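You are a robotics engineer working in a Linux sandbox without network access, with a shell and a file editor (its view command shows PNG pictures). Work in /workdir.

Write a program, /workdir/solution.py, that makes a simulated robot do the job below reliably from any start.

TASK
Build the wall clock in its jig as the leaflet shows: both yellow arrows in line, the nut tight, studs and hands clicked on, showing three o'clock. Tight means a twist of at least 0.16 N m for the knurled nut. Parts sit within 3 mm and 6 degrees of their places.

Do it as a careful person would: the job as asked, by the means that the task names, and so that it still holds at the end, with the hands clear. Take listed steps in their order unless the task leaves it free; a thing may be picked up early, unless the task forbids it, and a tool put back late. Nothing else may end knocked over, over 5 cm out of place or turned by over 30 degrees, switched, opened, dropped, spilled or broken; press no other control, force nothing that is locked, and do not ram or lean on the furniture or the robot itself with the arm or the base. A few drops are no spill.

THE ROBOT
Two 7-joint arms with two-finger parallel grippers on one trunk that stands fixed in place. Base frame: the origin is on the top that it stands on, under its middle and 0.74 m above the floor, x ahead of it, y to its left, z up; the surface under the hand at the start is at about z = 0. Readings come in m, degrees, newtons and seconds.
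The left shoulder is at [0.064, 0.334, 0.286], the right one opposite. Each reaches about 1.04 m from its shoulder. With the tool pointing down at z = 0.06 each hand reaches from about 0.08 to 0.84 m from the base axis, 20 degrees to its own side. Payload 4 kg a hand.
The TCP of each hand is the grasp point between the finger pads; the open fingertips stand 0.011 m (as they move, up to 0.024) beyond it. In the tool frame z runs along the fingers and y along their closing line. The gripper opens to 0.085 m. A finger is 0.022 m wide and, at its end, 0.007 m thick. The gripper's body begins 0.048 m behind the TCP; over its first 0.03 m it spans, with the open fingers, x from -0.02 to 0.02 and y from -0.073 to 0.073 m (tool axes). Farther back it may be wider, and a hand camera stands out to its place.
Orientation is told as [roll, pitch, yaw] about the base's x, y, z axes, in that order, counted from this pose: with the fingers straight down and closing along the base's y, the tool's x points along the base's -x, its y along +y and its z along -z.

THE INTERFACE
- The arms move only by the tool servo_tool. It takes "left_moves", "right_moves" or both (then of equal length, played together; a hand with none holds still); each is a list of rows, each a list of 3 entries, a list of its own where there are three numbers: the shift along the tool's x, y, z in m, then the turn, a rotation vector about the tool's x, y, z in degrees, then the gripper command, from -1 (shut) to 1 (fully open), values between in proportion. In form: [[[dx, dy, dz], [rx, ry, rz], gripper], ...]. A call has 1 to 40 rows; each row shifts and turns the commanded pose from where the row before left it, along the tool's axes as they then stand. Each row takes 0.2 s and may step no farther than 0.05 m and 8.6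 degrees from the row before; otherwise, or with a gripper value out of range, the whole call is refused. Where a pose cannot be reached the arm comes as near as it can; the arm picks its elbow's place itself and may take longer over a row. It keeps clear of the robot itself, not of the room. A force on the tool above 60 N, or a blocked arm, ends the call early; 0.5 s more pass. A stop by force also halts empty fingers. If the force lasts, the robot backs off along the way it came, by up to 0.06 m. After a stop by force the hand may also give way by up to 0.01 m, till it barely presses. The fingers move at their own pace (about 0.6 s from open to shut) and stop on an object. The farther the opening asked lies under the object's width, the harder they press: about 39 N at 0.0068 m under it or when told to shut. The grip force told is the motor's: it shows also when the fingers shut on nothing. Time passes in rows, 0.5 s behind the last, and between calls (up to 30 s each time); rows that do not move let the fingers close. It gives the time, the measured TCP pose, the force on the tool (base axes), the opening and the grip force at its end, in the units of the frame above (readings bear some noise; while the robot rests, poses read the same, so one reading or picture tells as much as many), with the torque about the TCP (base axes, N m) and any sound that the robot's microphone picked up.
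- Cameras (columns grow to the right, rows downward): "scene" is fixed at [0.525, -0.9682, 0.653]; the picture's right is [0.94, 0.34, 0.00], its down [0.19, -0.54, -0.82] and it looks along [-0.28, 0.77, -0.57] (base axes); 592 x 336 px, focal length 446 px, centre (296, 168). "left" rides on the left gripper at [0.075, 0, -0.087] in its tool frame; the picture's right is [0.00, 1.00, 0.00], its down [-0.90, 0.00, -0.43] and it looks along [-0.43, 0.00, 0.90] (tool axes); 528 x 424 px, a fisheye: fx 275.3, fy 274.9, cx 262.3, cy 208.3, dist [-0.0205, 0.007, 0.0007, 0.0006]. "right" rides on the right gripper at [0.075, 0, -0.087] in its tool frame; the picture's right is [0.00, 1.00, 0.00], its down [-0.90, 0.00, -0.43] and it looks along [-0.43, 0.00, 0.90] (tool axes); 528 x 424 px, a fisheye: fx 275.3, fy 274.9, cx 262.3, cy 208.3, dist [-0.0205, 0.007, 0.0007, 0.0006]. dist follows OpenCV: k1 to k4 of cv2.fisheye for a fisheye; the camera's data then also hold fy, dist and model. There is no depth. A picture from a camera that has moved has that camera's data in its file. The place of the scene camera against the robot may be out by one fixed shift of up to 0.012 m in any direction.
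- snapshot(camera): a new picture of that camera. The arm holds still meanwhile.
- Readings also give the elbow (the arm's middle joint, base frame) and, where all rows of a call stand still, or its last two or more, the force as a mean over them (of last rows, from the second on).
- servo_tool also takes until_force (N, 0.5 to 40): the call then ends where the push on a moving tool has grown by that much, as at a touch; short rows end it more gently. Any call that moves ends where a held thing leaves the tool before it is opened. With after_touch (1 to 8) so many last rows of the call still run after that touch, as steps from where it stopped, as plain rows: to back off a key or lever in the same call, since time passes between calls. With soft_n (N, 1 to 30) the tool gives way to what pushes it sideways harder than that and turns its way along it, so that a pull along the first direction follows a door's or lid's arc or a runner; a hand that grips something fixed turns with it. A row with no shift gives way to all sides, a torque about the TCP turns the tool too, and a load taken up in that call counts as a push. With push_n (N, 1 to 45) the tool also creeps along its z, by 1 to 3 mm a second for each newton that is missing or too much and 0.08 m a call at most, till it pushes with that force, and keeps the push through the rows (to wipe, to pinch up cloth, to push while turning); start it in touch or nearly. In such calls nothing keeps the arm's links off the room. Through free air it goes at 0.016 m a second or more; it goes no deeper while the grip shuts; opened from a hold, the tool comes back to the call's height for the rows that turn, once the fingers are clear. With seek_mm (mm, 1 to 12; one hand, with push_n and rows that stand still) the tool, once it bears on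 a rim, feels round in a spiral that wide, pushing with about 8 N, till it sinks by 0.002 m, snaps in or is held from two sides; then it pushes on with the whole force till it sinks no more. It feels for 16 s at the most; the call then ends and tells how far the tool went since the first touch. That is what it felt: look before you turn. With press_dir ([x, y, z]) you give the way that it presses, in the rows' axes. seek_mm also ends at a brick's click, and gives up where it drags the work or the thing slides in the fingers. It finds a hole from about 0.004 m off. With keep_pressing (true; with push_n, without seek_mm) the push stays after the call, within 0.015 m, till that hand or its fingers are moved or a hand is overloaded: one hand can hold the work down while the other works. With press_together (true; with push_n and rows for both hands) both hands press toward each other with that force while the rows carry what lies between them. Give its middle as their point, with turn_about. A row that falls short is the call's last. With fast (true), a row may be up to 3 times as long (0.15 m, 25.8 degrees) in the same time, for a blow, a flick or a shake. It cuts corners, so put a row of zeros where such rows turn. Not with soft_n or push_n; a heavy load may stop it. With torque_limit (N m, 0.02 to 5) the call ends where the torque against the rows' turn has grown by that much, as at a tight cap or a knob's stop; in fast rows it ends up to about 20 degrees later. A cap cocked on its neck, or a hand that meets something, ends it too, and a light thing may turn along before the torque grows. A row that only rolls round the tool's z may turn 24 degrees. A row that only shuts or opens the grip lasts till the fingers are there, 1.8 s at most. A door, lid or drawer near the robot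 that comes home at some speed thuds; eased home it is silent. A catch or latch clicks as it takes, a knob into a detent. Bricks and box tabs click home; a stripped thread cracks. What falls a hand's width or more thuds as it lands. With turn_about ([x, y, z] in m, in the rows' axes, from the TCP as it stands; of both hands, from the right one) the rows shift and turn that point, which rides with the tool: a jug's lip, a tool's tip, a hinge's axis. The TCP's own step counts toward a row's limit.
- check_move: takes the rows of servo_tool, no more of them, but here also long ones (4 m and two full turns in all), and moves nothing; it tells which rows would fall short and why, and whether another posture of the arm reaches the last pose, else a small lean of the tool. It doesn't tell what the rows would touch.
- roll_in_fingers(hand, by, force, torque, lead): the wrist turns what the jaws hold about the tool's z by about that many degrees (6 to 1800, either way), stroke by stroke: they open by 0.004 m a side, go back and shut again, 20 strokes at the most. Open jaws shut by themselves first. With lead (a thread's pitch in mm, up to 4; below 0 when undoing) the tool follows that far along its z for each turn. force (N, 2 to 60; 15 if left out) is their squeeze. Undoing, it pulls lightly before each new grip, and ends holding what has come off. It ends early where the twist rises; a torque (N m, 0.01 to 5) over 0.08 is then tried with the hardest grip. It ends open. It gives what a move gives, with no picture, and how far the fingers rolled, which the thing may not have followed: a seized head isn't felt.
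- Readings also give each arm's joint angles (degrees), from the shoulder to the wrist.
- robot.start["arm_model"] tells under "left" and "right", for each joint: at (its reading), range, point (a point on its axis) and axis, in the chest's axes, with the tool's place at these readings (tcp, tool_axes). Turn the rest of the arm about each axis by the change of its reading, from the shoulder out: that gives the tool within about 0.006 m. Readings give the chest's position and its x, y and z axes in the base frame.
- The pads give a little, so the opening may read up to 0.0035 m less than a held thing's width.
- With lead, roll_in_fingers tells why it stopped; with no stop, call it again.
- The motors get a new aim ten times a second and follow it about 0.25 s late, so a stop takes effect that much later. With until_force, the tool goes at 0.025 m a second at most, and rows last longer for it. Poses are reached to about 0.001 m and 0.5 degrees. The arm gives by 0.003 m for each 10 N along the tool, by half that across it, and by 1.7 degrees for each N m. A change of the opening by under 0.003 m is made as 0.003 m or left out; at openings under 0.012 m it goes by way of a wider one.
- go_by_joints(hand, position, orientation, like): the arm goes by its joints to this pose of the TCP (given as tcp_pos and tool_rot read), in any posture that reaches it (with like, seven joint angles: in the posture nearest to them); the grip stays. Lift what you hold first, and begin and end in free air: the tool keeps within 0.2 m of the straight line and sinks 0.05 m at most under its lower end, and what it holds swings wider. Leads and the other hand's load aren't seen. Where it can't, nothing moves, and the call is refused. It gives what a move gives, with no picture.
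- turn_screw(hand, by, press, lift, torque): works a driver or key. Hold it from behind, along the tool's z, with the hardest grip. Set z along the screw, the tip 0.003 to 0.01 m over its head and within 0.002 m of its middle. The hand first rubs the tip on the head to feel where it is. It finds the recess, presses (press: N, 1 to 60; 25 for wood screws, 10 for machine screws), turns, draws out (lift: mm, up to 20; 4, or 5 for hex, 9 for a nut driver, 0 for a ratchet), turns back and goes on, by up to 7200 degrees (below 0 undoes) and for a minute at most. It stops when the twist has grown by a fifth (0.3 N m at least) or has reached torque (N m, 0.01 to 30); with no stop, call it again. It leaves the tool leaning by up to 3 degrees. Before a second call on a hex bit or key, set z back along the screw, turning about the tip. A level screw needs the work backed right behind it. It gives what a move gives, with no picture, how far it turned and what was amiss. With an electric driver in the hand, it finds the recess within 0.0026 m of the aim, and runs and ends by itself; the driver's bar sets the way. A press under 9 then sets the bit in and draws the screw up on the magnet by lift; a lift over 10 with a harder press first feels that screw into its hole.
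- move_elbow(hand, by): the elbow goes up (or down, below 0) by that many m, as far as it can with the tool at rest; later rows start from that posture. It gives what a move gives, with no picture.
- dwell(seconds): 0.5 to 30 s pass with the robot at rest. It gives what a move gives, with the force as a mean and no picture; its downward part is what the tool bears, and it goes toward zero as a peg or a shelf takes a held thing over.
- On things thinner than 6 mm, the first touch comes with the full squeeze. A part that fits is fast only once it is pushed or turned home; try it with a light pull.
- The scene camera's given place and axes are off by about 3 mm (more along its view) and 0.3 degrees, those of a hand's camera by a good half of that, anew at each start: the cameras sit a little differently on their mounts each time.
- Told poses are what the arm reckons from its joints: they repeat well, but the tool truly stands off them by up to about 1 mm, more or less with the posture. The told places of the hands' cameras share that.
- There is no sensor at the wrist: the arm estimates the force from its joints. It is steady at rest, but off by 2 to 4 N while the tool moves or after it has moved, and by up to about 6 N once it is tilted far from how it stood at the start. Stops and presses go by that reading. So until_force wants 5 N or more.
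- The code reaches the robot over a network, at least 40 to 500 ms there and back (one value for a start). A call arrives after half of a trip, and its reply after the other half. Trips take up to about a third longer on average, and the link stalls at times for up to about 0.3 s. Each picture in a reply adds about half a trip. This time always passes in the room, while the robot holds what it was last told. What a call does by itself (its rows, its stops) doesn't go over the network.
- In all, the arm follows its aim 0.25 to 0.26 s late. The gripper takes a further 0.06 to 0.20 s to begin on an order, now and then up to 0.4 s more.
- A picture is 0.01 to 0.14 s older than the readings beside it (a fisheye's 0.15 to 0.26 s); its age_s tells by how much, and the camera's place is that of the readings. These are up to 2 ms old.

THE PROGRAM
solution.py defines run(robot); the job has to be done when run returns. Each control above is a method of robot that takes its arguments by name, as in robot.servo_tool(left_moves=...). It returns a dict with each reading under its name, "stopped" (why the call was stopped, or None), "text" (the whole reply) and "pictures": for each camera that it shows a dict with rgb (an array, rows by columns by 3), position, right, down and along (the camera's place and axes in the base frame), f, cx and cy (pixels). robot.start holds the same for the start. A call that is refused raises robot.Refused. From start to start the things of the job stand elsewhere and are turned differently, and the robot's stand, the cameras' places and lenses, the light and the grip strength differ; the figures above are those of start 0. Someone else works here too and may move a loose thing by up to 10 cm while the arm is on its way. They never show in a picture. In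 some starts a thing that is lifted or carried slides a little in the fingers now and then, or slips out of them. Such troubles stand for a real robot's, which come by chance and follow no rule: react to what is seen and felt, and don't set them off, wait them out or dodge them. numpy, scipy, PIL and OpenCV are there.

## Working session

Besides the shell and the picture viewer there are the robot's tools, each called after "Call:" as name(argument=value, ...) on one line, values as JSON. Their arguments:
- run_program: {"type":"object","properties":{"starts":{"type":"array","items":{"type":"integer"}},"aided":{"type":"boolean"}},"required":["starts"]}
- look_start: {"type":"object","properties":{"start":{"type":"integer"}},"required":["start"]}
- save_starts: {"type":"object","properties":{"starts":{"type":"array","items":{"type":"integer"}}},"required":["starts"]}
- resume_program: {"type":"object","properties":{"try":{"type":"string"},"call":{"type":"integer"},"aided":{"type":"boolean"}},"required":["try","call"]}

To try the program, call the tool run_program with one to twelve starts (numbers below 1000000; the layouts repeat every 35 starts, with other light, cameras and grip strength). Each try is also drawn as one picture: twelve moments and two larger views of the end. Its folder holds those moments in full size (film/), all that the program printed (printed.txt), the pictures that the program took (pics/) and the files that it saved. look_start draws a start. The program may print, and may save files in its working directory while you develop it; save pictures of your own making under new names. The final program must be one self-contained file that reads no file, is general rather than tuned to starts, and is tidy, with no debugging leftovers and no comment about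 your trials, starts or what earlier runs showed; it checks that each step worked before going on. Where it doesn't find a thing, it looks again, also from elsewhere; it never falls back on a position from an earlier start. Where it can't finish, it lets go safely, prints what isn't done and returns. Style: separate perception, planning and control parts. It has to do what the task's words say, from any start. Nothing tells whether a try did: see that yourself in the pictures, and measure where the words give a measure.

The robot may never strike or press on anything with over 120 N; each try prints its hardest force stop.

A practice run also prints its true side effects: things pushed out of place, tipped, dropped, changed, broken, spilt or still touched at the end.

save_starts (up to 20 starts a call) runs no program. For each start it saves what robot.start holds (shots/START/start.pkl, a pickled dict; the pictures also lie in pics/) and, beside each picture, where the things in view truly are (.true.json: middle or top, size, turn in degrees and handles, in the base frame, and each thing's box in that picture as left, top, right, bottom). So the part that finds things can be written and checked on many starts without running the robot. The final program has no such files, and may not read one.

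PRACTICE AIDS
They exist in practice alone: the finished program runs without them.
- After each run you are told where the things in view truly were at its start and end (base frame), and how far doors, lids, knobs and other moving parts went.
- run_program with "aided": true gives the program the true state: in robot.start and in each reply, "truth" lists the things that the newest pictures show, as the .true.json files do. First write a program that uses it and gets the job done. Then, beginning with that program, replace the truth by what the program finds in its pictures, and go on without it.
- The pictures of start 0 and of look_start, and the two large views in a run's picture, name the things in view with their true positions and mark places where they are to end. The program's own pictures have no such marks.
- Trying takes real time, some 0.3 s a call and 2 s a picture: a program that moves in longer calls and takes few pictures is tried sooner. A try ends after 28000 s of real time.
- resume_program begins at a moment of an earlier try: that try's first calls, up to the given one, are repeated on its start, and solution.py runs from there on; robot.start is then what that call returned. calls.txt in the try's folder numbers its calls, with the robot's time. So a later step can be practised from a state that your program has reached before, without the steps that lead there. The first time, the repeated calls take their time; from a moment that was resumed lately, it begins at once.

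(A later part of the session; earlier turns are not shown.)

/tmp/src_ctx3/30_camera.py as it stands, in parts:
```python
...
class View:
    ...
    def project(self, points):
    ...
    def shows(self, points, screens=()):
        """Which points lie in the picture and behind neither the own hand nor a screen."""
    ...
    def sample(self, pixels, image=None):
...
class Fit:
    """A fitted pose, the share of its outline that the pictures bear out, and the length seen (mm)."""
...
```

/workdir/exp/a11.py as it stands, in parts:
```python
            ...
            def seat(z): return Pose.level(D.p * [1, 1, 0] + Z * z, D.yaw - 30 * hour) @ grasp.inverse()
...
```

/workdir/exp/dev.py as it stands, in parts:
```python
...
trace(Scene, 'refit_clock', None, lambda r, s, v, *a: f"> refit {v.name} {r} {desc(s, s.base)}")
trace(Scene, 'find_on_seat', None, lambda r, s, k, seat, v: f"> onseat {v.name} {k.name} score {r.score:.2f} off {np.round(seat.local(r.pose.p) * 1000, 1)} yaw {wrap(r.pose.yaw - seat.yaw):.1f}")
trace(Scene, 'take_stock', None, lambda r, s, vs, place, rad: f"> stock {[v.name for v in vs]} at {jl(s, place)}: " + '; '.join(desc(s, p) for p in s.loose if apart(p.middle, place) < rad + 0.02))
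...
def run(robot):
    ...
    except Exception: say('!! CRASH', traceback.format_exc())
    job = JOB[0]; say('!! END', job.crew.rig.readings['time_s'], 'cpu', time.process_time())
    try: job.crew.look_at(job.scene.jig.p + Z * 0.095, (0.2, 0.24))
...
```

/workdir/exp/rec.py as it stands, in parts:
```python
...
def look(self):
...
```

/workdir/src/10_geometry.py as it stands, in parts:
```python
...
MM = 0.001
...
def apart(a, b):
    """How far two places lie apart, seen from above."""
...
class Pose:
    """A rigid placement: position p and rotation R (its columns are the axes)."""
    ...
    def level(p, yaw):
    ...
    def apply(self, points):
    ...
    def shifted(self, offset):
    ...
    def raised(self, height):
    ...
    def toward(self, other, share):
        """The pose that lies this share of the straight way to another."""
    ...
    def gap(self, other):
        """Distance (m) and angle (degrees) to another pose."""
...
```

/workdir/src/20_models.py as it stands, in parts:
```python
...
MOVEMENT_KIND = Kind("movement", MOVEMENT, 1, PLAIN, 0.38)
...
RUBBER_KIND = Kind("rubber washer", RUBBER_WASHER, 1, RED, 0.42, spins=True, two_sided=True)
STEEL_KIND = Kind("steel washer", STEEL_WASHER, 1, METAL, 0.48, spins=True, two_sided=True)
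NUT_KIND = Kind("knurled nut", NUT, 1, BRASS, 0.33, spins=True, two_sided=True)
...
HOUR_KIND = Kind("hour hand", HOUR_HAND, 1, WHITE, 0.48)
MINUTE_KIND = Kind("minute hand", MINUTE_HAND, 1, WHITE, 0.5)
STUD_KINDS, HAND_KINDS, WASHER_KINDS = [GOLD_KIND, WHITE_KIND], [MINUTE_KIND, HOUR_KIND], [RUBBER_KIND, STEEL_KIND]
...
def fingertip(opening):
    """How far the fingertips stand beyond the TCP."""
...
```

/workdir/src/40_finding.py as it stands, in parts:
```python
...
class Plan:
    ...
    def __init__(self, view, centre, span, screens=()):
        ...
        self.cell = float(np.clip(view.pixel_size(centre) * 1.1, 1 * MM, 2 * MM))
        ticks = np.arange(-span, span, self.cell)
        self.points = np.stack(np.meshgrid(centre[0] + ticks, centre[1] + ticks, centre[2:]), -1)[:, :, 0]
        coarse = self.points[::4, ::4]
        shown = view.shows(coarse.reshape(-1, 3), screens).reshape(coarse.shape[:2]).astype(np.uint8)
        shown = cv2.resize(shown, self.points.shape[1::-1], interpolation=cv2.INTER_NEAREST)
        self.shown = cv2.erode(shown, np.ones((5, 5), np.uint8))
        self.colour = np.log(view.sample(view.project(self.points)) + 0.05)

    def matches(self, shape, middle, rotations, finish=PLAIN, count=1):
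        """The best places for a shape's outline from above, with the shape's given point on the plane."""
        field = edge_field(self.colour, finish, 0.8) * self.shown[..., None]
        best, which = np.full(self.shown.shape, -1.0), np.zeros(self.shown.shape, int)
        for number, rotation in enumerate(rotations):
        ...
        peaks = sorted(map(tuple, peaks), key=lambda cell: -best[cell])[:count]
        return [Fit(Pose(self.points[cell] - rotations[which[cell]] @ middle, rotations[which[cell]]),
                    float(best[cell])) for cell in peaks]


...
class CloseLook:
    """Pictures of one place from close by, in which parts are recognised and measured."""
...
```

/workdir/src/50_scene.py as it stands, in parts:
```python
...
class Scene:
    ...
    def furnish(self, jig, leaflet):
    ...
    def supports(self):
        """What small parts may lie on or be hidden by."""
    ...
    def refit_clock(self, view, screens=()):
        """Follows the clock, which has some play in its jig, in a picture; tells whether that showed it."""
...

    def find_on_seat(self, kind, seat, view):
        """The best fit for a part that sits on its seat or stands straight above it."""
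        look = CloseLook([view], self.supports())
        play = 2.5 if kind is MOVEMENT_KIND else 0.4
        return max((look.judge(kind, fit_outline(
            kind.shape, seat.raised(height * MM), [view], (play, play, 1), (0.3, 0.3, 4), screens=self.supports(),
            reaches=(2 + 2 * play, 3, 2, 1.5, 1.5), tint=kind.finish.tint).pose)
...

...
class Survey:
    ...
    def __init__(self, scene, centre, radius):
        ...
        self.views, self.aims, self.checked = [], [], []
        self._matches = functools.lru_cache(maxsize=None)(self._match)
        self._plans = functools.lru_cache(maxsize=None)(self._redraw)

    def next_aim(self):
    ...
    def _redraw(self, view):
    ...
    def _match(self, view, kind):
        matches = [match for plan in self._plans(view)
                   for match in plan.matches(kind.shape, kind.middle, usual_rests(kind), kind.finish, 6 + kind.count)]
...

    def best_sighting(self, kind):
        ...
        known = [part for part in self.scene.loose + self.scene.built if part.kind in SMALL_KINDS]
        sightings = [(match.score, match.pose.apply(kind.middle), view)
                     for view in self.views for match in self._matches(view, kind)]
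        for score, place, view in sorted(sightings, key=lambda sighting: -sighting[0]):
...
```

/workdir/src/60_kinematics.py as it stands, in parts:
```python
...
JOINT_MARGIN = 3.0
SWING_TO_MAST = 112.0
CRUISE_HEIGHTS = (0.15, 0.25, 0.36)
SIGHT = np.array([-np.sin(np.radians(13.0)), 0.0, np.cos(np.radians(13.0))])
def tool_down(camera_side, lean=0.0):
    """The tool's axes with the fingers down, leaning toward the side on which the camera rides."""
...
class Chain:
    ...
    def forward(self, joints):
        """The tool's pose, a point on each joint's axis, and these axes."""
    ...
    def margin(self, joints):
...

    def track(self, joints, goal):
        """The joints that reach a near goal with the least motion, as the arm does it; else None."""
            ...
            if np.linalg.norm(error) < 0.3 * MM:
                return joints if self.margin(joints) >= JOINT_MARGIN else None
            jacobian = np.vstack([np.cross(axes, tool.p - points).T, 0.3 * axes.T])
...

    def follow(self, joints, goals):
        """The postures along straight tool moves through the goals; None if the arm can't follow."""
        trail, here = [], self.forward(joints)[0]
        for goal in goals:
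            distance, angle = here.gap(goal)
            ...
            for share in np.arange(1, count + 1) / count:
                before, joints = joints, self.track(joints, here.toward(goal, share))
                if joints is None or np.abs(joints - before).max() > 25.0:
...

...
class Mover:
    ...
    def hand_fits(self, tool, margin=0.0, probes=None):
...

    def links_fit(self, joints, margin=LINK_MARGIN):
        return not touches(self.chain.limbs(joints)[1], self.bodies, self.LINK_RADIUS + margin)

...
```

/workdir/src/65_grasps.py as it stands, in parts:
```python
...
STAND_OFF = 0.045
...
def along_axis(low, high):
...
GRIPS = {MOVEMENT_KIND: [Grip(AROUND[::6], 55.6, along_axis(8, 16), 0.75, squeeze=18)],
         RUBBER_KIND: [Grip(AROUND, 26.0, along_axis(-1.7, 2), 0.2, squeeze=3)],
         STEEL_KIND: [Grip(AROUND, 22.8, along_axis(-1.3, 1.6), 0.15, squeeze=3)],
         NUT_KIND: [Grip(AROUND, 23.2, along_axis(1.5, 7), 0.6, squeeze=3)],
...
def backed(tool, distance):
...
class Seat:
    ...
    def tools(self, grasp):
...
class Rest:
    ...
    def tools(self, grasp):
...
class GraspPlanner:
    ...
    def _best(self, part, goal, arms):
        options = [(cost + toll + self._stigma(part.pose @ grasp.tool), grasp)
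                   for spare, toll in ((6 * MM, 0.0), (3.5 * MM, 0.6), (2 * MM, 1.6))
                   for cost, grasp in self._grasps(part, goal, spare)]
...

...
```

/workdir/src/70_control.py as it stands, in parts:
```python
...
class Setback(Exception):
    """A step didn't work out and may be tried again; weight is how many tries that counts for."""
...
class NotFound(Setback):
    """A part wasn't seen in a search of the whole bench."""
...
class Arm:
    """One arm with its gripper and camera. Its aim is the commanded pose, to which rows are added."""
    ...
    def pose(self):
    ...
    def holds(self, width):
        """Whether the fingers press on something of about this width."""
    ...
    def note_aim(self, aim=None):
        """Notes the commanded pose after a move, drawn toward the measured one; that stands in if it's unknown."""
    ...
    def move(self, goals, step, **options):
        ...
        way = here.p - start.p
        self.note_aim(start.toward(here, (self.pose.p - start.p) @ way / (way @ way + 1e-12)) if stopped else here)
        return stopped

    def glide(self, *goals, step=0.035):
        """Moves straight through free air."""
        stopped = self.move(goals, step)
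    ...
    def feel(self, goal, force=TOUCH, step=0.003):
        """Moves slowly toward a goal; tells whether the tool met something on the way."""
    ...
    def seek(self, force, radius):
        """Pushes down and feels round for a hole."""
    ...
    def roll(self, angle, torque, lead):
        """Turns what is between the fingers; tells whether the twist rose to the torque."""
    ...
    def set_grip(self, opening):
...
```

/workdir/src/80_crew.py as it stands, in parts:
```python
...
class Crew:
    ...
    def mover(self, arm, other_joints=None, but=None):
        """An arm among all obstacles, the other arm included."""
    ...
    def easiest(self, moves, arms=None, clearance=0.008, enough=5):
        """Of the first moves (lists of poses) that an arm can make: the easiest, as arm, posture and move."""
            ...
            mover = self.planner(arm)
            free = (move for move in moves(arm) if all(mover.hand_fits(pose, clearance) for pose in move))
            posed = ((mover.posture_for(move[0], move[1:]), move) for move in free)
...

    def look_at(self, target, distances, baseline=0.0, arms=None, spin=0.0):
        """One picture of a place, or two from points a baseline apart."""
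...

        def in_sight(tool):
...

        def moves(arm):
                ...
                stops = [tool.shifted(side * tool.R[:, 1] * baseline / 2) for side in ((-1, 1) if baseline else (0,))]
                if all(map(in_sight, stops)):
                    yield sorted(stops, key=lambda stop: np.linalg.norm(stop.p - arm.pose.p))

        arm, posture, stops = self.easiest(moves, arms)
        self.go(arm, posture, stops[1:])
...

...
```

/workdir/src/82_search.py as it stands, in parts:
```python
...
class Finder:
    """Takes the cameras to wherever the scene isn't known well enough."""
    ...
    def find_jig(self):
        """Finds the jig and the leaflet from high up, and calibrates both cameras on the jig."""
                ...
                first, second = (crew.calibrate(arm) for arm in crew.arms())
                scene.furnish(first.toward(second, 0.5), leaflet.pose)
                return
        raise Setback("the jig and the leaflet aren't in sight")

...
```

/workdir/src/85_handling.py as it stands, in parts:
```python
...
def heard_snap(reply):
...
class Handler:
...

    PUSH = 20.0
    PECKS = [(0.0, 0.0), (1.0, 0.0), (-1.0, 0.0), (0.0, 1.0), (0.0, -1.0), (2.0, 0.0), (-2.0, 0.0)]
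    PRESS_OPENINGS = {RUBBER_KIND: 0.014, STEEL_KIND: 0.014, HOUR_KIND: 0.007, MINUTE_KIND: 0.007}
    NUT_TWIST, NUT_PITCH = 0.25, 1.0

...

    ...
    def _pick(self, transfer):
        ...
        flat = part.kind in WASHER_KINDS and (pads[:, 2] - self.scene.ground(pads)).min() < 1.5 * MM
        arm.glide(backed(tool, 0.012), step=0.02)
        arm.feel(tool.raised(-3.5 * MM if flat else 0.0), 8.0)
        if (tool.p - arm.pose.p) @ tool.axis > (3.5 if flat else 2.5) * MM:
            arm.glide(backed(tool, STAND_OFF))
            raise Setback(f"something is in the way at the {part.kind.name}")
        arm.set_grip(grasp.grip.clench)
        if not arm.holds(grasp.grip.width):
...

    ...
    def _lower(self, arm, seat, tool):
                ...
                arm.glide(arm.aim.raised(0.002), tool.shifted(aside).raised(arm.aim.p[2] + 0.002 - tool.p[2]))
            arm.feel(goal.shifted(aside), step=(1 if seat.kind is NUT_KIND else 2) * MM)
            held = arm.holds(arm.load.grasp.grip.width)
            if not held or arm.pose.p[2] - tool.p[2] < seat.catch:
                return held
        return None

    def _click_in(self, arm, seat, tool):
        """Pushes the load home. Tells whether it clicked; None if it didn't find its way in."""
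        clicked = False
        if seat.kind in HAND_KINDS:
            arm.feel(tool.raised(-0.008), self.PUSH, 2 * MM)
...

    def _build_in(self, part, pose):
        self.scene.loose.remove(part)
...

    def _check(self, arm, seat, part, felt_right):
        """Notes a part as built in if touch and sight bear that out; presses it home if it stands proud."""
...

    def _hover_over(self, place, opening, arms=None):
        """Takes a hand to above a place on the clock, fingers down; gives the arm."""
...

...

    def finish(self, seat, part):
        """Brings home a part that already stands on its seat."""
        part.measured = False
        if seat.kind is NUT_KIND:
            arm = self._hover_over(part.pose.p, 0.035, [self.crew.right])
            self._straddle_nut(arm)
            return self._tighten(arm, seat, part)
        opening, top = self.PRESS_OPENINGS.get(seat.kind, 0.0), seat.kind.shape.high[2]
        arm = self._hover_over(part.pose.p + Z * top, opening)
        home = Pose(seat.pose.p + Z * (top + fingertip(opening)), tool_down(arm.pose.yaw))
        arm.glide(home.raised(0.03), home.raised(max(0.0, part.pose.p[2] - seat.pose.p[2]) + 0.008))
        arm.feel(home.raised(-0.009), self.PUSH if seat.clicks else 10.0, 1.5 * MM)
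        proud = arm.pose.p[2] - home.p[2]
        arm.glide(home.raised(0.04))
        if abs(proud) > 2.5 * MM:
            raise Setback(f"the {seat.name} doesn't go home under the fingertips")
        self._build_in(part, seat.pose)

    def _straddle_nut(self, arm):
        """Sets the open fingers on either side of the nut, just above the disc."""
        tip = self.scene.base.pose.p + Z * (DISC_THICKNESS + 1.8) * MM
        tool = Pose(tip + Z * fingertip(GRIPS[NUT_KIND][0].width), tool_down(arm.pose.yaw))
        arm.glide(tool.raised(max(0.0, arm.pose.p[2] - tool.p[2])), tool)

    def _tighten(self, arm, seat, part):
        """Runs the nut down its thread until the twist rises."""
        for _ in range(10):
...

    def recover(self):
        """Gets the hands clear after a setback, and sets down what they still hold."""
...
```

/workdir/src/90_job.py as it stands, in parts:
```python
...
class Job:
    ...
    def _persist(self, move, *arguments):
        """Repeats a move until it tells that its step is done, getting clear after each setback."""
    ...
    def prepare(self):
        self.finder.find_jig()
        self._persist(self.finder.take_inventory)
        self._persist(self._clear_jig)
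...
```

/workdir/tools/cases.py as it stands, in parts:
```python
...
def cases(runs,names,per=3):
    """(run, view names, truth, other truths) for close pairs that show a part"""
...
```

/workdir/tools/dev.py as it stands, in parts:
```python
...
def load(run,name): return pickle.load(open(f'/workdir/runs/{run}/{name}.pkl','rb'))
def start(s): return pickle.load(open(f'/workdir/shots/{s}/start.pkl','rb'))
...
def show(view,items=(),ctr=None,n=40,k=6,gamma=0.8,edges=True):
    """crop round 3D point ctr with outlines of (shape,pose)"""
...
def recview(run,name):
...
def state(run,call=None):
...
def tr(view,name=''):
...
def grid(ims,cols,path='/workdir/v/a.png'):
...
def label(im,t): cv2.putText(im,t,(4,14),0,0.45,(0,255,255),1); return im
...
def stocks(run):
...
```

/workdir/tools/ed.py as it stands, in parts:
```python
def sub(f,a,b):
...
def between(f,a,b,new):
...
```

```bash
cd /workdir; cat src/30_camera.py; cat tools/dev.py
```

```text
# ======================================================================================
# Perception: cameras and outline fitting
# ======================================================================================

class View:
    """One picture with the camera that took it (camera axes: right, down, along)."""

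    def __init__(self, picture, camera=None, tool=None, opening=None):
        axes = np.array([picture["right"], picture["down"], picture["along"]], float)
        self.camera = camera or Pose(picture["position"], orthonormal(axes.T))
        self.tool, self.opening = tool, opening
        self.focal = np.array([picture["f"], picture.get("fy", picture["f"])], float)
        self.centre = np.array([picture["cx"], picture["cy"]], float) - 0.5
        self.fisheye = np.array(picture["dist"], float) if picture.get("model") == "fisheye" else None
        self.rgb = cv2.GaussianBlur(np.asarray(picture["rgb"], np.float32) / 255.0, (0, 0), 0.6)
        self.size = np.array(self.rgb.shape[1::-1])
        self.screens = [] if tool is None else [(hand_outline(opening), tool)]

    def _stretch(self, angle):
        return 1.0 + np.polyval(np.r_[self.fisheye[::-1], 0.0], angle * angle)

    def project(self, points):
        q = self.camera.local(points)
        if self.fisheye is None:
            return q[..., :2] / np.maximum(q[..., 2:], 1e-6) * self.focal + self.centre
        off_axis = np.hypot(q[..., 0], q[..., 1]) + 1e-12
        angle = np.arctan2(off_axis, q[..., 2])
        return q[..., :2] * (angle * self._stretch(angle) / off_axis)[..., None] * self.focal + self.centre

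    def ray(self, pixels):
        m = (np.asarray(pixels, float) - self.centre) / self.focal
        if self.fisheye is None:
            return unit(np.concatenate([m, np.ones_like(m[..., :1])], -1)) @ self.camera.R.T
        angle = bent = np.hypot(m[..., 0], m[..., 1]) + 1e-12
        for _ in range(4):
            angle = bent / self._stretch(angle)
        q = np.concatenate([m * (np.sin(angle) / bent)[..., None], np.cos(angle)[..., None]], -1)
        return q @ self.camera.R.T

    def at_height(self, pixels, height):
        ray = self.ray(pixels)
        return self.camera.p + ray * ((height - self.camera.p[2]) / np.minimum(ray[..., 2], -1e-3))[..., None]

    def pixel_size(self, point):
        """Metres that one pixel covers at a point."""
        return float(np.linalg.norm(point - self.camera.p) / self.focal[0])

    def frames(self, pixels, border=4):
        inside = ((pixels > border) & (pixels < self.size - 1 - border)).all(-1)
        if self.fisheye is not None:
            inside &= np.linalg.norm((pixels - self.centre) / self.focal, axis=-1) < FISHEYE_FIELD
        return inside

    def shows(self, points, screens=()):
        """Which points lie in the picture and behind neither the own hand nor a screen."""
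        seen = self.frames(self.project(points))
        for shape, pose in [*self.screens, *screens]:
            seen &= ~shape.hides(pose.local(self.camera.p), pose.local(points))
        return seen

    def sample(self, pixels, image=None):
        spots = np.asarray(pixels, np.float32)
        image = self.rgb if image is None else image
        flat = spots.reshape(-1, 2)
        grid = np.resize(flat, ((len(flat) + 999) // 1000, 1000, 2))
        values = cv2.remap(image, grid, None, cv2.INTER_LINEAR, borderMode=cv2.BORDER_REPLICATE)
        return values.reshape(-1, *image.shape[2:])[:len(flat)].reshape(spots.shape[:-1] + image.shape[2:])


class Edges:
    """A shape's outline at a pose, matched against the colour steps of one picture."""

    def __init__(self, view, shape, pose, reach, screens=(), tint=None):
        points, tangents = shape.outline(pose, view.camera.p)
        seen = view.shows(points, screens) if len(points) else np.zeros(0, bool)
        self.view, self.points, tangents = view, points[seen], tangents[seen]
        if not seen.any():
            self.offsets = self.strength = np.zeros(0)
            self.gradient = np.zeros((0, 3))
            return
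        self.pixels = view.project(self.points)
        motion = np.stack([view.project(self.points + axis * 1e-5) - self.pixels for axis in (X, Y, Z)], -1) / 1e-5
        along = unit(np.einsum("ijk,ik->ij", motion, tangents))
        self.normals = along[:, ::-1] * [-1.0, 1.0]
        self.gradient = np.einsum("ijk,ij->ik", motion, self.normals)
        self._search(along, reach, tint)

    def _search(self, along, reach, tint):
        steps = np.arange(-reach - 1.5, reach + 1.51, 0.5)
        spots = self.pixels[:, None] + steps[:, None] * self.normals[:, None]
        profile = sum(self.view.sample(spots + side * along[:, None]) for side in (-0.7, 0.7)) / 2
        mean = profile.mean(1, keepdims=True)
        step = (profile[:, :-4] - profile[:, 4:]) / (np.linalg.norm(mean, axis=-1, keepdims=True) + 0.12)
        shade = (step * unit(mean)).sum(-1)
        hue = np.linalg.norm(step - shade[..., None] * unit(mean), axis=-1)
        strength = np.hypot(shade, 3.0 * hue)
        if tint is not None:
            tinge = tint(np.log(profile + 0.05))
            strength *= np.clip((tinge[:, :-4] - tinge[:, 4:]) / (0.15 * strength + 1e-6), 0.0, 1.0)
        before, here, after = strength[:, :-2], strength[:, 1:-1], strength[:, 2:]
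        places = steps[3:-3]
        level = np.linalg.norm(profile[:, 1:-5] + profile[:, 5:-1], axis=-1) / 2 + 0.12
        merit = here / level * np.exp(-(places / reach) ** 2) * ((here >= before) & (here > after))
        pick = np.arange(len(merit)), merit.argmax(1)
        bend = np.minimum(before[pick] - 2 * here[pick] + after[pick], -1e-9)
        self.offsets = places[pick[1]] + 0.25 * np.clip((before[pick] - after[pick]) / bend, -1, 1)
        self.strength = here[pick] * (merit[pick] > 0)

    def weights(self, tolerance):
        return np.minimum(self.strength / CLEAR_EDGE, 1.0) ** 2 / (1.0 + (self.offsets / tolerance) ** 2) ** 2

    def rows(self, centre):
        """How the offsets change with a shift of the shape and a turn about the centre."""
        return np.c_[self.gradient, np.cross(self.points - centre, self.gradient)]

    def agreement(self):
        """For each point, how well a clear edge lies on it (0 to 1)."""
        return np.minimum(self.strength / CLEAR_EDGE, 1.0) * np.exp(-0.5 * (self.offsets / 0.7) ** 2)


class Fit:
    """A fitted pose, the share of its outline that the pictures bear out, and the length seen (mm)."""

    def __init__(self, pose, score, length=0.0):
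        self.pose, self.score, self.length = pose, score, length


def fit_outline(shape, guess, views, shift=(5, 5, 0.5), swing=(0.1, 0.1, 10), axes=None,
                reaches=(5, 3, 2, 1.5, 1.5), screens=(), tint=None):
    """Moves a shape from a guess until its outline lies on the pictures' edges.

    shift (mm) and swing (degrees) tell how far the guess may be off along and about the axes.
    """
    axes = np.eye(3) if axes is None else axes
    prior = np.zeros((6, 6))
    prior[:3, :3] = axes @ np.diag((np.array(shift, float) * MM) ** -2) @ axes.T
    prior[3:, 3:] = axes @ np.diag(np.radians(swing) ** -2) @ axes.T
    pose = guess
    for reach in reaches:
        drift = np.r_[pose.p - guess.p, np.radians(turn_vector(pose.R @ guess.R.T))]
        normal, pull = prior.copy(), -prior @ drift
        for view in views:
            edges = Edges(view, shape, pose, reach, screens, tint)
            rows, weights = edges.rows(pose.p), edges.weights(0.6 * reach)
            normal += rows.T @ (rows * weights[:, None])
            pull += rows.T @ (weights * edges.offsets)
        pose = pose.nudged(np.linalg.solve(normal, pull))
    agreement = np.concatenate([Edges(view, shape, pose, 1.5, screens, tint).agreement() for view in views])
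    return Fit(pose, float(agreement.mean()) if len(agreement) else 0.0, len(agreement) * shape.spacing)


def fit_mount(views, shape, pose):
    """The camera's true place on the hand, from pictures of a fixture at several turns of the wrist."""
    mount = views[0].tool.inverse() @ views[0].camera
    spread = np.r_[[2 * MM] * 3, np.radians([0.2] * 3), 0.02, 0.02, 0.01 * MM, 1e-5, 1e-5, 0.1]
    drift = np.zeros(12)
    for reach in (6, 4, 3, 2, 1.5, 1.5, 1.5):
        normal = np.diag(spread ** -2)
        pull = -normal @ drift
        for view in views:
            edges = Edges(view, shape, pose, reach)
            rows = np.c_[-edges.rows(view.camera.p) @ np.kron(np.eye(2), view.tool.R), edges.rows(pose.p)]
            weights = edges.weights(0.6 * reach) * 0.3
            normal += rows.T @ (rows * weights[:, None])
            pull += rows.T @ (weights * edges.offsets)
        move = np.linalg.solve(normal, pull)
        drift += move
        mount, pose = mount.nudged(move[:6]), pose.nudged(move[6:])
        for view in views:
            view.camera = view.tool @ mount
    return mount, pose
import glob, pickle, sys, json, time
for f in sorted(glob.glob('/workdir/src/[1-6]*.py')): exec(compile(open(f).read(),f,'exec'))
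sys.path.insert(0,'/workdir/tools')
from mont import mont
np.set_printoptions(suppress=True,linewidth=160)
def load(run,name): return pickle.load(open(f'/workdir/runs/{run}/{name}.pkl','rb'))
def start(s): return pickle.load(open(f'/workdir/shots/{s}/start.pkl','rb'))
M0=Pose(MOUNT.p+np.array([-0.72,-0.41,-0.6])*MM, MOUNT.R@turn([0.27,-0.146,-0.04],0.31).T)
def oldview(run,name,mount=None):
    d=load(run,name); h=d['cam']
    T=Pose(d[h+'_tcp_pos'],Rotation.from_euler('xyz',d[h+'_tool_rot'],degrees=True).as_matrix()@DOWN)
    v=View(d['pic'],T@(mount or M0),T,d[h+'_width']); v.raw=d['pic']['rgb']; return v
def show(view,items=(),ctr=None,n=40,k=6,gamma=0.8,edges=True):
    """crop round 3D point ctr with outlines of (shape,pose)"""
    im=(getattr(view,'raw',None)/255. if hasattr(view,'raw') else view.rgb)[...,::-1]
    im=(255*np.clip(im/max(0.4,np.percentile(im,99.5)),0,1)**gamma).astype(np.uint8)
    if ctr is None: x0=y0=0
    else:
        u=view.project(np.asarray(ctr,float)); x0,y0=int(np.clip(u[0],0,im.shape[1]))-n,int(np.clip(u[1],0,im.shape[0]))-n
        im=cv2.copyMakeBorder(im,n,n,n,n,0)[y0+n:y0+3*n,x0+n:x0+3*n]
    im=cv2.resize(im,None,fx=k,fy=k,interpolation=cv2.INTER_CUBIC)
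    for it in items:
        e=Edges(view,it[0],it[1],1.5,tint=it[2] if len(it)>2 else None)
        if len(e.points)==0: continue
        for p,a in zip(e.pixels,e.agreement()):
            q=(p-(x0,y0)+0.5)*k-0.5
            cv2.circle(im,(int(round(q[0])),int(round(q[1]))),1 if k>=2 else 0,(0,255,0) if a>0.4 else (255,0,255),-1)
    return im
def tri(views,pix):
    A=np.zeros((3,3)); b=np.zeros(3)
    for v,u in zip(views,pix):
        d=v.ray(np.array(u,float)); M=np.eye(3)-np.outer(d,d); A+=M; b+=M@v.camera.p
    return np.linalg.solve(A,b)
def measure(make,x0,views,sig=None,reaches=(4,3,2,1.5,1.5,1.5),tint=None):
    """make(x)->list of (shape,pose); fits parameters x by edges (sample counts must not change for small steps)"""
    x=np.array(x0,float); sig=np.full(len(x),3.0) if sig is None else np.array(sig,float)
    for reach in reaches:
        H=np.diag(sig**-2.0); g=-(x-x0)/sig**2; base=make(x); alt=[make(x+np.eye(len(x))[i]*1e-4) for i in range(len(x))]
        for j,(sh,po) in enumerate(base):
            W=po.apply(sh.points); dW=np.array([(a[j][1].apply(a[j][0].points)-W)/1e-4 if len(a[j][0].points)==len(W) else W*0 for a in alt])
            for v in views:
                e=Edges(v,sh,po,reach,[b for i,b in enumerate(base) if i!=j],tint)
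                if not len(e.points): continue
                idx=np.argmin(((e.points[:,None]-W[None])**2).sum(-1),1)
                J=np.einsum('pnk,nk->np',dW[:,idx],e.gradient); w=e.weights(0.6*reach)
                H+=J.T@(J*w[:,None]); g+=J.T@(w*e.offsets)
        x+=np.linalg.solve(H,g)
    return x
def labview(run,name):
    d=load(run,name); v=View(d['pic'],Pose(*d['cam']),Pose(*d['tool']),d['opening']); v.raw=d['pic']['rgb']; return v
def recview(run,name):
    d=load(run,name); pic=dict(d['pic']); pic['rgb']=cv2.imdecode(pic.pop('png'),-1)
    v=View(pic,Pose(*d['cam']),Pose(*d['tool']),d['opening']); v.raw=pic['rgb']; v.truth=d['truth']; v.name=name; v.hand=d['hand']; return v
def state(run,call=None):
    fs=sorted(glob.glob(f'/workdir/runs/{run}/state*.pkl'))
    if call is not None: fs=[f for f in fs if int(f[-8:-4])<=call] or fs[:1]
    d=pickle.load(open(fs[-1],'rb')); G=globals(); sc=Scene(); sc.furnish(Pose(*d['jig']),Pose(*d['leaflet']))
    sc.fixtures=[(G[n],Pose(*p)) for n,p in d['fixtures']]; sc.loose=[Part(G[n],Pose(*p),t,m) for n,p,t,m in d['loose']]; sc.built=[Part(G[n],Pose(*p)) for n,p in d['built']]
    sc.saved=d; return sc
def tr(view,name=''):
    t=view.truth or []; t=t.get('things',t) if isinstance(t,dict) else t
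    return [x for x in t if name in x['name']]
def grid(ims,cols,path='/workdir/v/a.png'):
    h=max(i.shape[0] for i in ims); w=max(i.shape[1] for i in ims); rows=(len(ims)+cols-1)//cols; out=np.zeros((rows*h,cols*w,3),np.uint8)
    for n,i in enumerate(ims): out[n//cols*h:n//cols*h+i.shape[0],n%cols*w:n%cols*w+i.shape[1]]=i
    cv2.imwrite(path,out)
def label(im,t): cv2.putText(im,t,(4,14),0,0.45,(0,255,255),1); return im
TN={'clock movement':MOVEMENT_KIND,'rubber washer':RUBBER_KIND,'steel washer':STEEL_KIND,'knurled nut':NUT_KIND,'gold hour stud':GOLD_KIND,'white hour stud':WHITE_KIND,'hour hand':HOUR_KIND,'minute hand':MINUTE_KIND}
def stocks(run):
    import re; out=[]
    for l in open(f'/workdir/runs/{run}/log.txt'):
        m=re.match(r"> stock (\[.*?\]) at \[(.*?)\]",l)
        if m: out.append((eval(m[1]),np.array(m[2].split(),float)*MM))
    return out
def crew_of(run,call):
    """a Crew standing as it did at the checkpoint before a call (for planning only)"""
    G=globals()
    if 'Crew' not in G:
        for f in sorted(glob.glob('/workdir/src/[7-9]*.py')): exec(compile(open(f).read(),f,'exec'),G)
    sc=state(run,call); st=dict(start(int(run.split('start')[1])%35))
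    class R: start=st
    cr=Crew(Rig(R),sc)
    import re; qs=dict(zip('lr',sc.saved['joints']))
    for l in open(f'/workdir/runs/{run}/log.txt'):
        m=re.match(r'  #(\d+) ',l)
        if m and sc.saved['call']<int(m[1])<=call:
            for h,w,q in re.findall(r' ([lr]) n=\d+ .*?w=([\d.]+) .*?q=\[(.*?)\]',l): qs[h]=np.array(q.split(),float); cr.rig.readings[{'l':'left','r':'right'}[h]+'_width']=float(w)
    for a,q,m in zip((cr.left,cr.right),qs.values(),sc.saved['mounts']):
        T=a.chain.forward(q)[0]; a.mount=Pose(*m)
        cr.rig.readings.update({a.hand+'_joint angles':q,a.hand+'_tcp_pos':T.p,a.hand+'_tool_rot':Rotation.from_matrix(T.R@DOWN).as_euler('xyz',degrees=True)})
        if a.hand in sc.saved['parked']: cr.parked.add(a)
        if a.hand==sc.saved['active']: cr.active=a
    return cr
def who(points,bodies,radius=0):
    names={id(v):k for k,v in globals().items() if isinstance(v,Shape)}
    return [names.get(id(b[0]),n) for n,b in enumerate(bodies) if touches(points,[b],radius)]
def why(cr,part,goal,spare=0.006,n=8):
    pl=GraspPlanner(cr); part.pose=tidy_pose(part.kind,part.pose); gs=sorted(pl._grasps(part,goal,spare),key=lambda g:g[0]); print(len(gs),'grasps')
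    for arm in cr.arms():
        m=cr.planner(arm,but=part); res=collections.Counter()
        for c,g in gs:
            T=part.pose@g.tool; hit=set().union(*[who(p.apply(g.probes),m.bodies+[m.column]) for p in (T,backed(T,.02),backed(T,.045),T.raised(LIFT))])
            if hit: res['hand '+str(hit)]+=1; continue
            qs=list(arm.chain.postures(backed(T,STAND_OFF)))
            if not qs: res['no posture']+=1; continue
            q=m.posture_for(backed(T,STAND_OFF),[T,T.raised(LIFT)])
            if q is None: res['links '+str(who(arm.chain.limbs(qs[0])[1],m.bodies,m.LINK_RADIUS+.008))]+=1; continue
            res['ok' if any(pl.landings(m,goal,g,q)) else 'no landing']+=1
        print(arm.hand,res.most_common(n),'bodies',len(m.bodies))
def escape(cr,arm,q=None):
    m=cr.mover(arm); q=arm.joints if q is None else q; T,l=arm.chain.limbs(q)
    print(arm.hand,np.round(q),'at',np.round(T.p*1000),'lean %.0f'%angle_between(T.axis,-Z),'links',who(l,m.bodies,m.LINK_RADIUS),who(l,m.bodies,m.LINK_RADIUS+.008),'hand',who(T.apply(m.probes),m.bodies+[m.column]),who(T.apply(m.probes),m.bodies+[m.column],0.008))
    for h in (0.02,0.05,0.1,0.2,0.3):
        t=arm.chain.follow(q,[T.raised(h)])
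        if t is None: print('   up',h,'no follow'); break
        T2,l2=arm.chain.limbs(t[-1]); print('   up',h,who(l2,m.bodies,m.LINK_RADIUS),who(T2.apply(m.probes),m.bodies+[m.column],0.008))
```

```bash
cd /workdir; cp -r src /tmp/src_ctx6; cat > /tmp/e1.py <<'EOF'
exec(open('/workdir/tools/ed.py').read())
# grips
sub('65','''along_axis(-1.7, 2), 0.2, squeeze=3)''','''along_axis(-3, 2), 0.15, squeeze=3)''')
sub('65','''along_axis(-1.3, 1.6), 0.15, squeeze=3)''','''along_axis(-3.6, 1.6), 0.1, squeeze=3)''')
sub('65','''((6 * MM, 0.0), (3.5 * MM, 0.6), (2 * MM, 1.6))''','''((6 * MM, 0.0), (3.5 * MM, 0.6), (2 * MM, 1.6))''')
# kinematics
sub('60','''    def track(self, joints, goal):''','''    def track(self, joints, goal, margin=JOINT_MARGIN):''')
sub('60','''self.margin(joints) >= JOINT_MARGIN else None''','''self.margin(joints) >= margin else None''')
sub('60','''        trail, here = [], self.forward(joints)[0]
        for goal in goals:''','''        trail, here, margin = [], self.forward(joints)[0], min(JOINT_MARGIN, self.margin(joints) - 2.0)
        for goal in goals:''')
sub('60','''self.track(joints, here.toward(goal, share))''','''self.track(joints, here.toward(goal, share), margin)''')
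sub('60','''    def links_fit(self, joints''','''    def hand_passes(self, tools, margin):
        """Whether the hand fits all along a straight move through some poses."""
        between = (first.toward(second, share) for first, second in zip(tools, tools[1:])
                   for share in np.linspace(0.0, 1.0, int(first.gap(second)[0] / 0.012) + 2)[1:-1])
        return all(self.hand_fits(tool, margin) for tool in itertools.chain(tools, between))

    def links_fit(self, joints''')
# control
sub('70','''        self.note_aim(start.toward(here, (self.pose.p - start.p) @ way / (way @ way + 1e-12)) if stopped else here)
        return stopped
''','''        self.note_aim(start.toward(here, (self.pose.p - start.p) @ way / (way @ way + 1e-12)) if stopped else here)
        if options and not stopped:
            self.aim = here
        return stopped
''')
sub('80','''if all(mover.hand_fits(pose, clearance) for pose in move))''','''if mover.hand_passes(move, clearance))''')
sub('80','''                if all(map(in_sight, stops)):''','''                if all(stop.p[0] > REARMOST and in_sight(stop) for stop in stops):''')
sub('80','''        arm, posture, stops = self.easiest(moves, arms)''','''        arm, posture, stops = self.easiest(moves, arms, clearance=0.012)''')
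sub('60','''SWING_TO_MAST = 112.0
''','''SWING_TO_MAST, REARMOST = 112.0, -0.06
''')
sub('82','''                scene.furnish(first.toward(second, 0.5), leaflet.pose)
                return
        raise Setback(''','''                scene.furnish(first.toward(second, 0.5), leaflet.pose)
                return True
        raise NotFound(''')
sub('90','''        self.finder.find_jig()
''','''        self._persist(self.finder.find_jig)
''')
# handling
sub('85','''    PUSH = 20.0
''','''    PUSH, OVERTRAVEL = 18.0, 0.018
''')
sub('85','''PRESS_OPENINGS = {RUBBER_KIND: 0.014, STEEL_KIND: 0.014, HOUR_KIND: 0.007, MINUTE_KIND: 0.007}''',
 '''PRESS_OPENINGS = {RUBBER_KIND: 0.014, STEEL_KIND: 0.014, NUT_KIND: 0.014, HOUR_KIND: 0.008, MINUTE_KIND: 0.008}''')
sub('85','''        arm.glide(backed(tool, 0.012), step=0.02)
        arm.feel(tool.raised(-3.5 * MM if flat else 0.0), 8.0)
''','''        arm.glide(backed(tool, STAND_OFF))
        arm.feel(tool.raised(-3.5 * MM if flat else 0.0), 8.0)
''')
sub('85','''            arm.feel(goal.shifted(aside), step=(1 if seat.kind is NUT_KIND else 2) * MM)
            held = arm.holds(arm.load.grasp.grip.width)
            if not held or arm.pose.p[2] - tool.p[2] < seat.catch:
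''','''            touched = arm.feel(goal.shifted(aside), step=(1 if seat.kind is NUT_KIND else 2) * MM)
            held = arm.holds(arm.load.grasp.grip.width)
            if not held or not touched or arm.pose.p[2] - tool.p[2] < seat.catch:
''')
between('85','''        clicked = False
        if seat.kind in HAND_KINDS:''','''    def _build_in(''','''        arm.feel(tool.raised(-self.OVERTRAVEL), self.PUSH, 2 * MM)
        for seeks_left in (2, 1, 0):
            clicked = heard_snap(self.rig.readings)
            if clicked or arm.pose.p[2] - tool.p[2] < seat.catch:
                return clicked
            if seeks_left:
                arm.glide(arm.pose.raised(0.003))
                arm.seek(self.PUSH, 4 if seat.kind in STUD_KINDS else 3)
        return None

''')
between('85','''    def _check(self, arm, seat''','''    def _hover_over(''','''    def _sightings(self, arm, seat, part):
        """Fits for a part on its seat: from where the arm stands, then from other sides."""
        view = self.crew.look(arm)
        if self.scene.built:
            self.scene.refit_clock(view, [part.body])
        yield self.scene.find_on_seat(seat.kind, seat.pose, [view])
        for spin in (0.0, 120.0):
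            views = self.crew.look_at(seat.pose.p, Finder.FROM_NEAR, 0.1, spin=spin)
            for some in (views, views[:1], views[1:]):
                yield self.scene.find_on_seat(seat.kind, seat.pose, some)

    def _check(self, arm, seat, part, felt_right):
        """Notes a part as built in if touch or sight bear that out; presses it home if it stands proud."""
        if felt_right and seat.kind is not MOVEMENT_KIND:
            return self._build_in(part, seat.pose)
        fit = next((fit for fit in self._sightings(arm, seat, part) if fit.score > seat.kind.least_score), None)
        if fit is None:
            raise Setback(f"the {seat.name} doesn't show on its seat")
        if seat.kind is MOVEMENT_KIND:
            self._build_in(part, Pose.level([*fit.pose.p[:2], seat.pose.p[2]], fit.pose.yaw))
        else:
            part.pose = fit.pose
            self.finish(seat, part)

''')
between('85','''    def finish(self, seat, part):''','''    def _straddle_nut(''','''    def finish(self, seat, part):
        """Brings home a part that already stands on its seat."""
        part.measured = seat.on_shaft
        if seat.kind is NUT_KIND:
            arm = self._hover_over(part.pose.p, 0.035, [self.crew.right])
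            self._straddle_nut(arm)
            return self._tighten(arm, seat, part)
        arm = self._hover_over(part.pose.p + Z * seat.kind.shape.high[2], self.PRESS_OPENINGS.get(seat.kind, 0.0))
        self._press(arm, seat, part)

    def _press(self, arm, seat, part):
        """Sets the fingertips on a part from above, and notes it as built in if it is then down on its seat."""
        top = seat.kind.shape.high[2] + fingertip(self.PRESS_OPENINGS.get(seat.kind, 0.0))
        home = Pose(seat.pose.p + Z * top, tool_down(arm.pose.yaw))
        arm.glide(home.raised(0.03), home.raised(max(0.0, part.pose.p[2] - seat.pose.p[2]) + 0.008))
        arm.feel(home.raised(-self.OVERTRAVEL), self.PUSH if seat.clicks else Arm.TOUCH, 1.5 * MM)
        proud = arm.pose.p[2] - home.p[2]
        arm.glide(home.raised(0.04))
        if abs(proud) > 2.5 * MM:
            part.measured = seat.on_shaft and proud > 0
            raise Setback(f"the {seat.name} isn't felt down on its seat")
        self._build_in(part, seat.pose)

''')
between('85','''        """Runs the nut down its thread''','''    def recover(''','''        """Runs the nut down its thread until the twist rises, and feels whether it is down."""
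        part.pose, part.measured = seat.pose.raised(0.006), True
        for _ in range(10):
            if arm.roll(360, self.NUT_TWIST, self.NUT_PITCH):
                break
            self.scene.refit_clock(self.crew.look(arm), [part.body])
            self._straddle_nut(arm)
        else:
            part.measured = False
            raise Setback("the nut doesn't get tight")
        arm.glide(arm.pose.raised(0.03))
        arm.set_grip(self.PRESS_OPENINGS[NUT_KIND])
        self.scene.refit_clock(self.crew.look(arm), [part.body])
        self._press(arm, seat, part)

''')
sub('50','''    def find_on_seat(self, kind, seat, view):''','''    def find_on_seat(self, kind, seat, views):''')
sub('50','''        look = CloseLook([view], self.supports())
        play = 2.5''','''        look = CloseLook(views, self.supports())
        play = 2.5''')
sub('50','''seat.raised(height * MM), [view], (play''','''seat.raised(height * MM), views, (play''')
sub('exp/dev.py','''f"> onseat {v.name} ''','''f"> onseat {[x.name for x in v]} ''')
sub('exp/dev.py',''''cpu', time.process_time())''',''''cpu', time.process_time(), 'MB', __import__('resource').getrusage(0).ru_maxrss // 1024)''')
# memory
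between('40','''        ticks = np.arange(-span, span, self.cell)''','''    def matches(''','''        ticks = np.arange(-span, span, self.cell)
        self.corner = centre - [span, span, 0.0]
        coarse = np.stack(np.meshgrid(centre[0] + ticks[::4], centre[1] + ticks[::4], centre[2:]), -1)[:, :, 0]
        shown = view.shows(coarse.reshape(-1, 3), screens).reshape(coarse.shape[:2]).astype(np.uint8)
        shown = cv2.resize(shown, (len(ticks), len(ticks)), interpolation=cv2.INTER_NEAREST)
        self.shown = cv2.erode(shown, np.ones((5, 5), np.uint8))
        pixels = cv2.warpAffine(view.project(coarse).astype(np.float32), 4 * np.eye(2, 3), self.shown.shape,
                                borderMode=cv2.BORDER_REPLICATE)
        self.colour = np.log(view.sample(pixels) + 0.05)

''')
sub('40','''        return [Fit(Pose(self.points[cell] - rotations[which[cell]] @ middle, rotations[which[cell]]),
                    float(best[cell])) for cell in peaks]''','''        return [Fit(Pose(self.corner + self.cell * np.r_[cell[::-1], 0.0] - rotations[which[cell]] @ middle,
                         rotations[which[cell]]), float(best[cell])) for cell in peaks]''')
sub('40','''np.full(self.shown.shape, -1.0), np.zeros(self.shown.shape, int)''','''np.full(self.shown.shape, -1.0, np.float32), np.zeros(self.shown.shape, np.uint8)''')
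sub('50','''        self._matches = functools.lru_cache(maxsize=None)(self._match)
        self._plans = functools.lru_cache(maxsize=None)(self._redraw)
''','''        self._matches = {}
''')
sub('50','''for plan in self._plans(view)''','''for plan in self._redraw(view)''')
sub('50','''        sightings = [(match.score, match.pose.apply(kind.middle), view)
                     for view in self.views for match in self._matches(view, kind)]''','''        self._matches.update({(view, kind): self._match(view, kind) for view in self.views
                              if (view, kind) not in self._matches})
        sightings = [(match.score, match.pose.apply(kind.middle), view)
                     for view in self.views for match in self._matches[view, kind]]''')
EOF
python3 /tmp/e1.py && python3 tools/build.py exp/rec.py exp/dev.py; cat tools/smoke.py | head -40; python3 tools/inv.py 025 2>&1 | cut -c1-150
```

```text
2776 lines
import sys,os
src=open('/workdir/tools/sim.py').read()
a,b=src.split("for i in sys.argv[1:]:")
exec(a); os.makedirs('/tmp/smoke',exist_ok=True); os.chdir('/tmp/smoke'); P=print
for f in ('rec','dev'): exec(compile(open(f'/workdir/exp/{f}.py').read(),f,'exec'))
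_rep=Fake.rep
Fake.rep=lambda s,**k:{**_rep(s,**k),'pictures':{h:dict(p) for h,p in s.start['pictures'].items()}}
r='021_start9'; d,sc0=scene_of(r); _i=Job.__init__
def ini(job,robot):
    _i(job,robot); sc=job.scene; sc.__dict__.update(sc0.__dict__)
    sc.loose+=[Part(KK[n],Pose(p,Rr),tr) for n,p,Rr,tr in out[r][0] if n!='disc']
    job.todo=job.todo[:6]; job.finder.find_jig=lambda:True
Job.__init__=ini; Finder._widen=lambda *a:False; Finder._comb=lambda *a:None
run(Fake(9)); P(os.popen("grep -v '^ ' log.txt | cut -c1-200 | tail -12").read())
start0 40 stocks, 19 things
    steel washer -106 -195 17 tilt 56 v0229:- v0241:- v0260:- v0340:- .
start1 72 stocks, 16 things
    white stud -246 -162 6 tilt 90 v0126:- v0209:- .
    white stud -170 -214 6 tilt 90 v0194:- v0203:- .
start12 58 stocks, 18 things
    gold stud -31 -286 9 tilt 90 v0107:- v0753:- v0810:- .
    white stud -74 -76 8 tilt 180 v0133:0
    white stud -124 87 6 tilt 90 v0235:- .
start16 37 stocks, 17 things
    white stud 110 30 6 tilt 90 v0141:- . .
start18 34 stocks, 14 things
    gold stud -99 18 7 tilt 45 v0100:- v0106:- v0406:- v0430:- v0478:- v0506:- v0573:- v0625:-
start2 54 stocks, 14 things
    gold stud -63 -24 14 tilt 0 v0125:- v0505:- v0540:- v0738:-
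    steel washer -93 -196 17 tilt 55 v0356:-
start23 42 stocks, 21 things
    steel washer -96 -188 16 tilt 43 v0456:- v0480:- v0592:-
start6 38 stocks, 17 things
    minute hand -2 -184 20 tilt 90 v0081:- v0087:- v0255:-
    steel washer -101 -197 19 tilt 0 v0131:- .
    white stud -2 131 6 tilt 90 v0145:- .
    movement -196 118 26 tilt 0 v0217:-
start7 24 stocks, 14 things
start9 21 stocks, 12 things
    white stud -131 -44 6 tilt 90 v0102:- .
```

```bash
cd /workdir; cat > tools/miss.py <<'EOF'
"""miss.py: shows pairs of close views round a true thing.  args: run:view:namepart ..."""
exec(open('/workdir/tools/cases.py').read())
def pair_of(r,n):
    return next((ns,pl) for ns,pl in stocks(r) if ns[0]==n)
def thing_of(r,n,name):
    ns,pl=pair_of(r,n); sc=state(r,int(n[1:])); v=recview(r,n); pl=sc.jig.apply(pl)
    return min((t for t in tr(v,name) if t['name'] in TN),key=lambda t:apart(np.array(t['centre']),pl))
if __name__=='__main__':
  ims=[]
  for a in sys.argv[1:]:
    r,n,name=a.split(':'); r='025_start'+r if '_' not in r else r; ns,pl=pair_of(r,n); t=thing_of(r,n,name); c=np.array(t['centre'])
    for m in ns:
        v=recview(r,m); ims.append(label(show(v,[],c,34,3),f"{r[9:]} {m} {t['tilt']:.0f}"))
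  grid(ims,6)
EOF
python3 tools/miss.py 0:v0229:steel 0:v0241:steel 0:v0340:steel 2:v0356:steel 23:v0456:steel 23:v0592:steel 18:v0100:gold 2:v0125:gold 12:v0107:gold 6:v0081:minute 6:v0255:minute 6:v0131:steel 1:v0126:white 1:v0194:white 12:v0235:white 16:v0141:white 6:v0145:white 9:v0102:white
```

```text
(no output)
```

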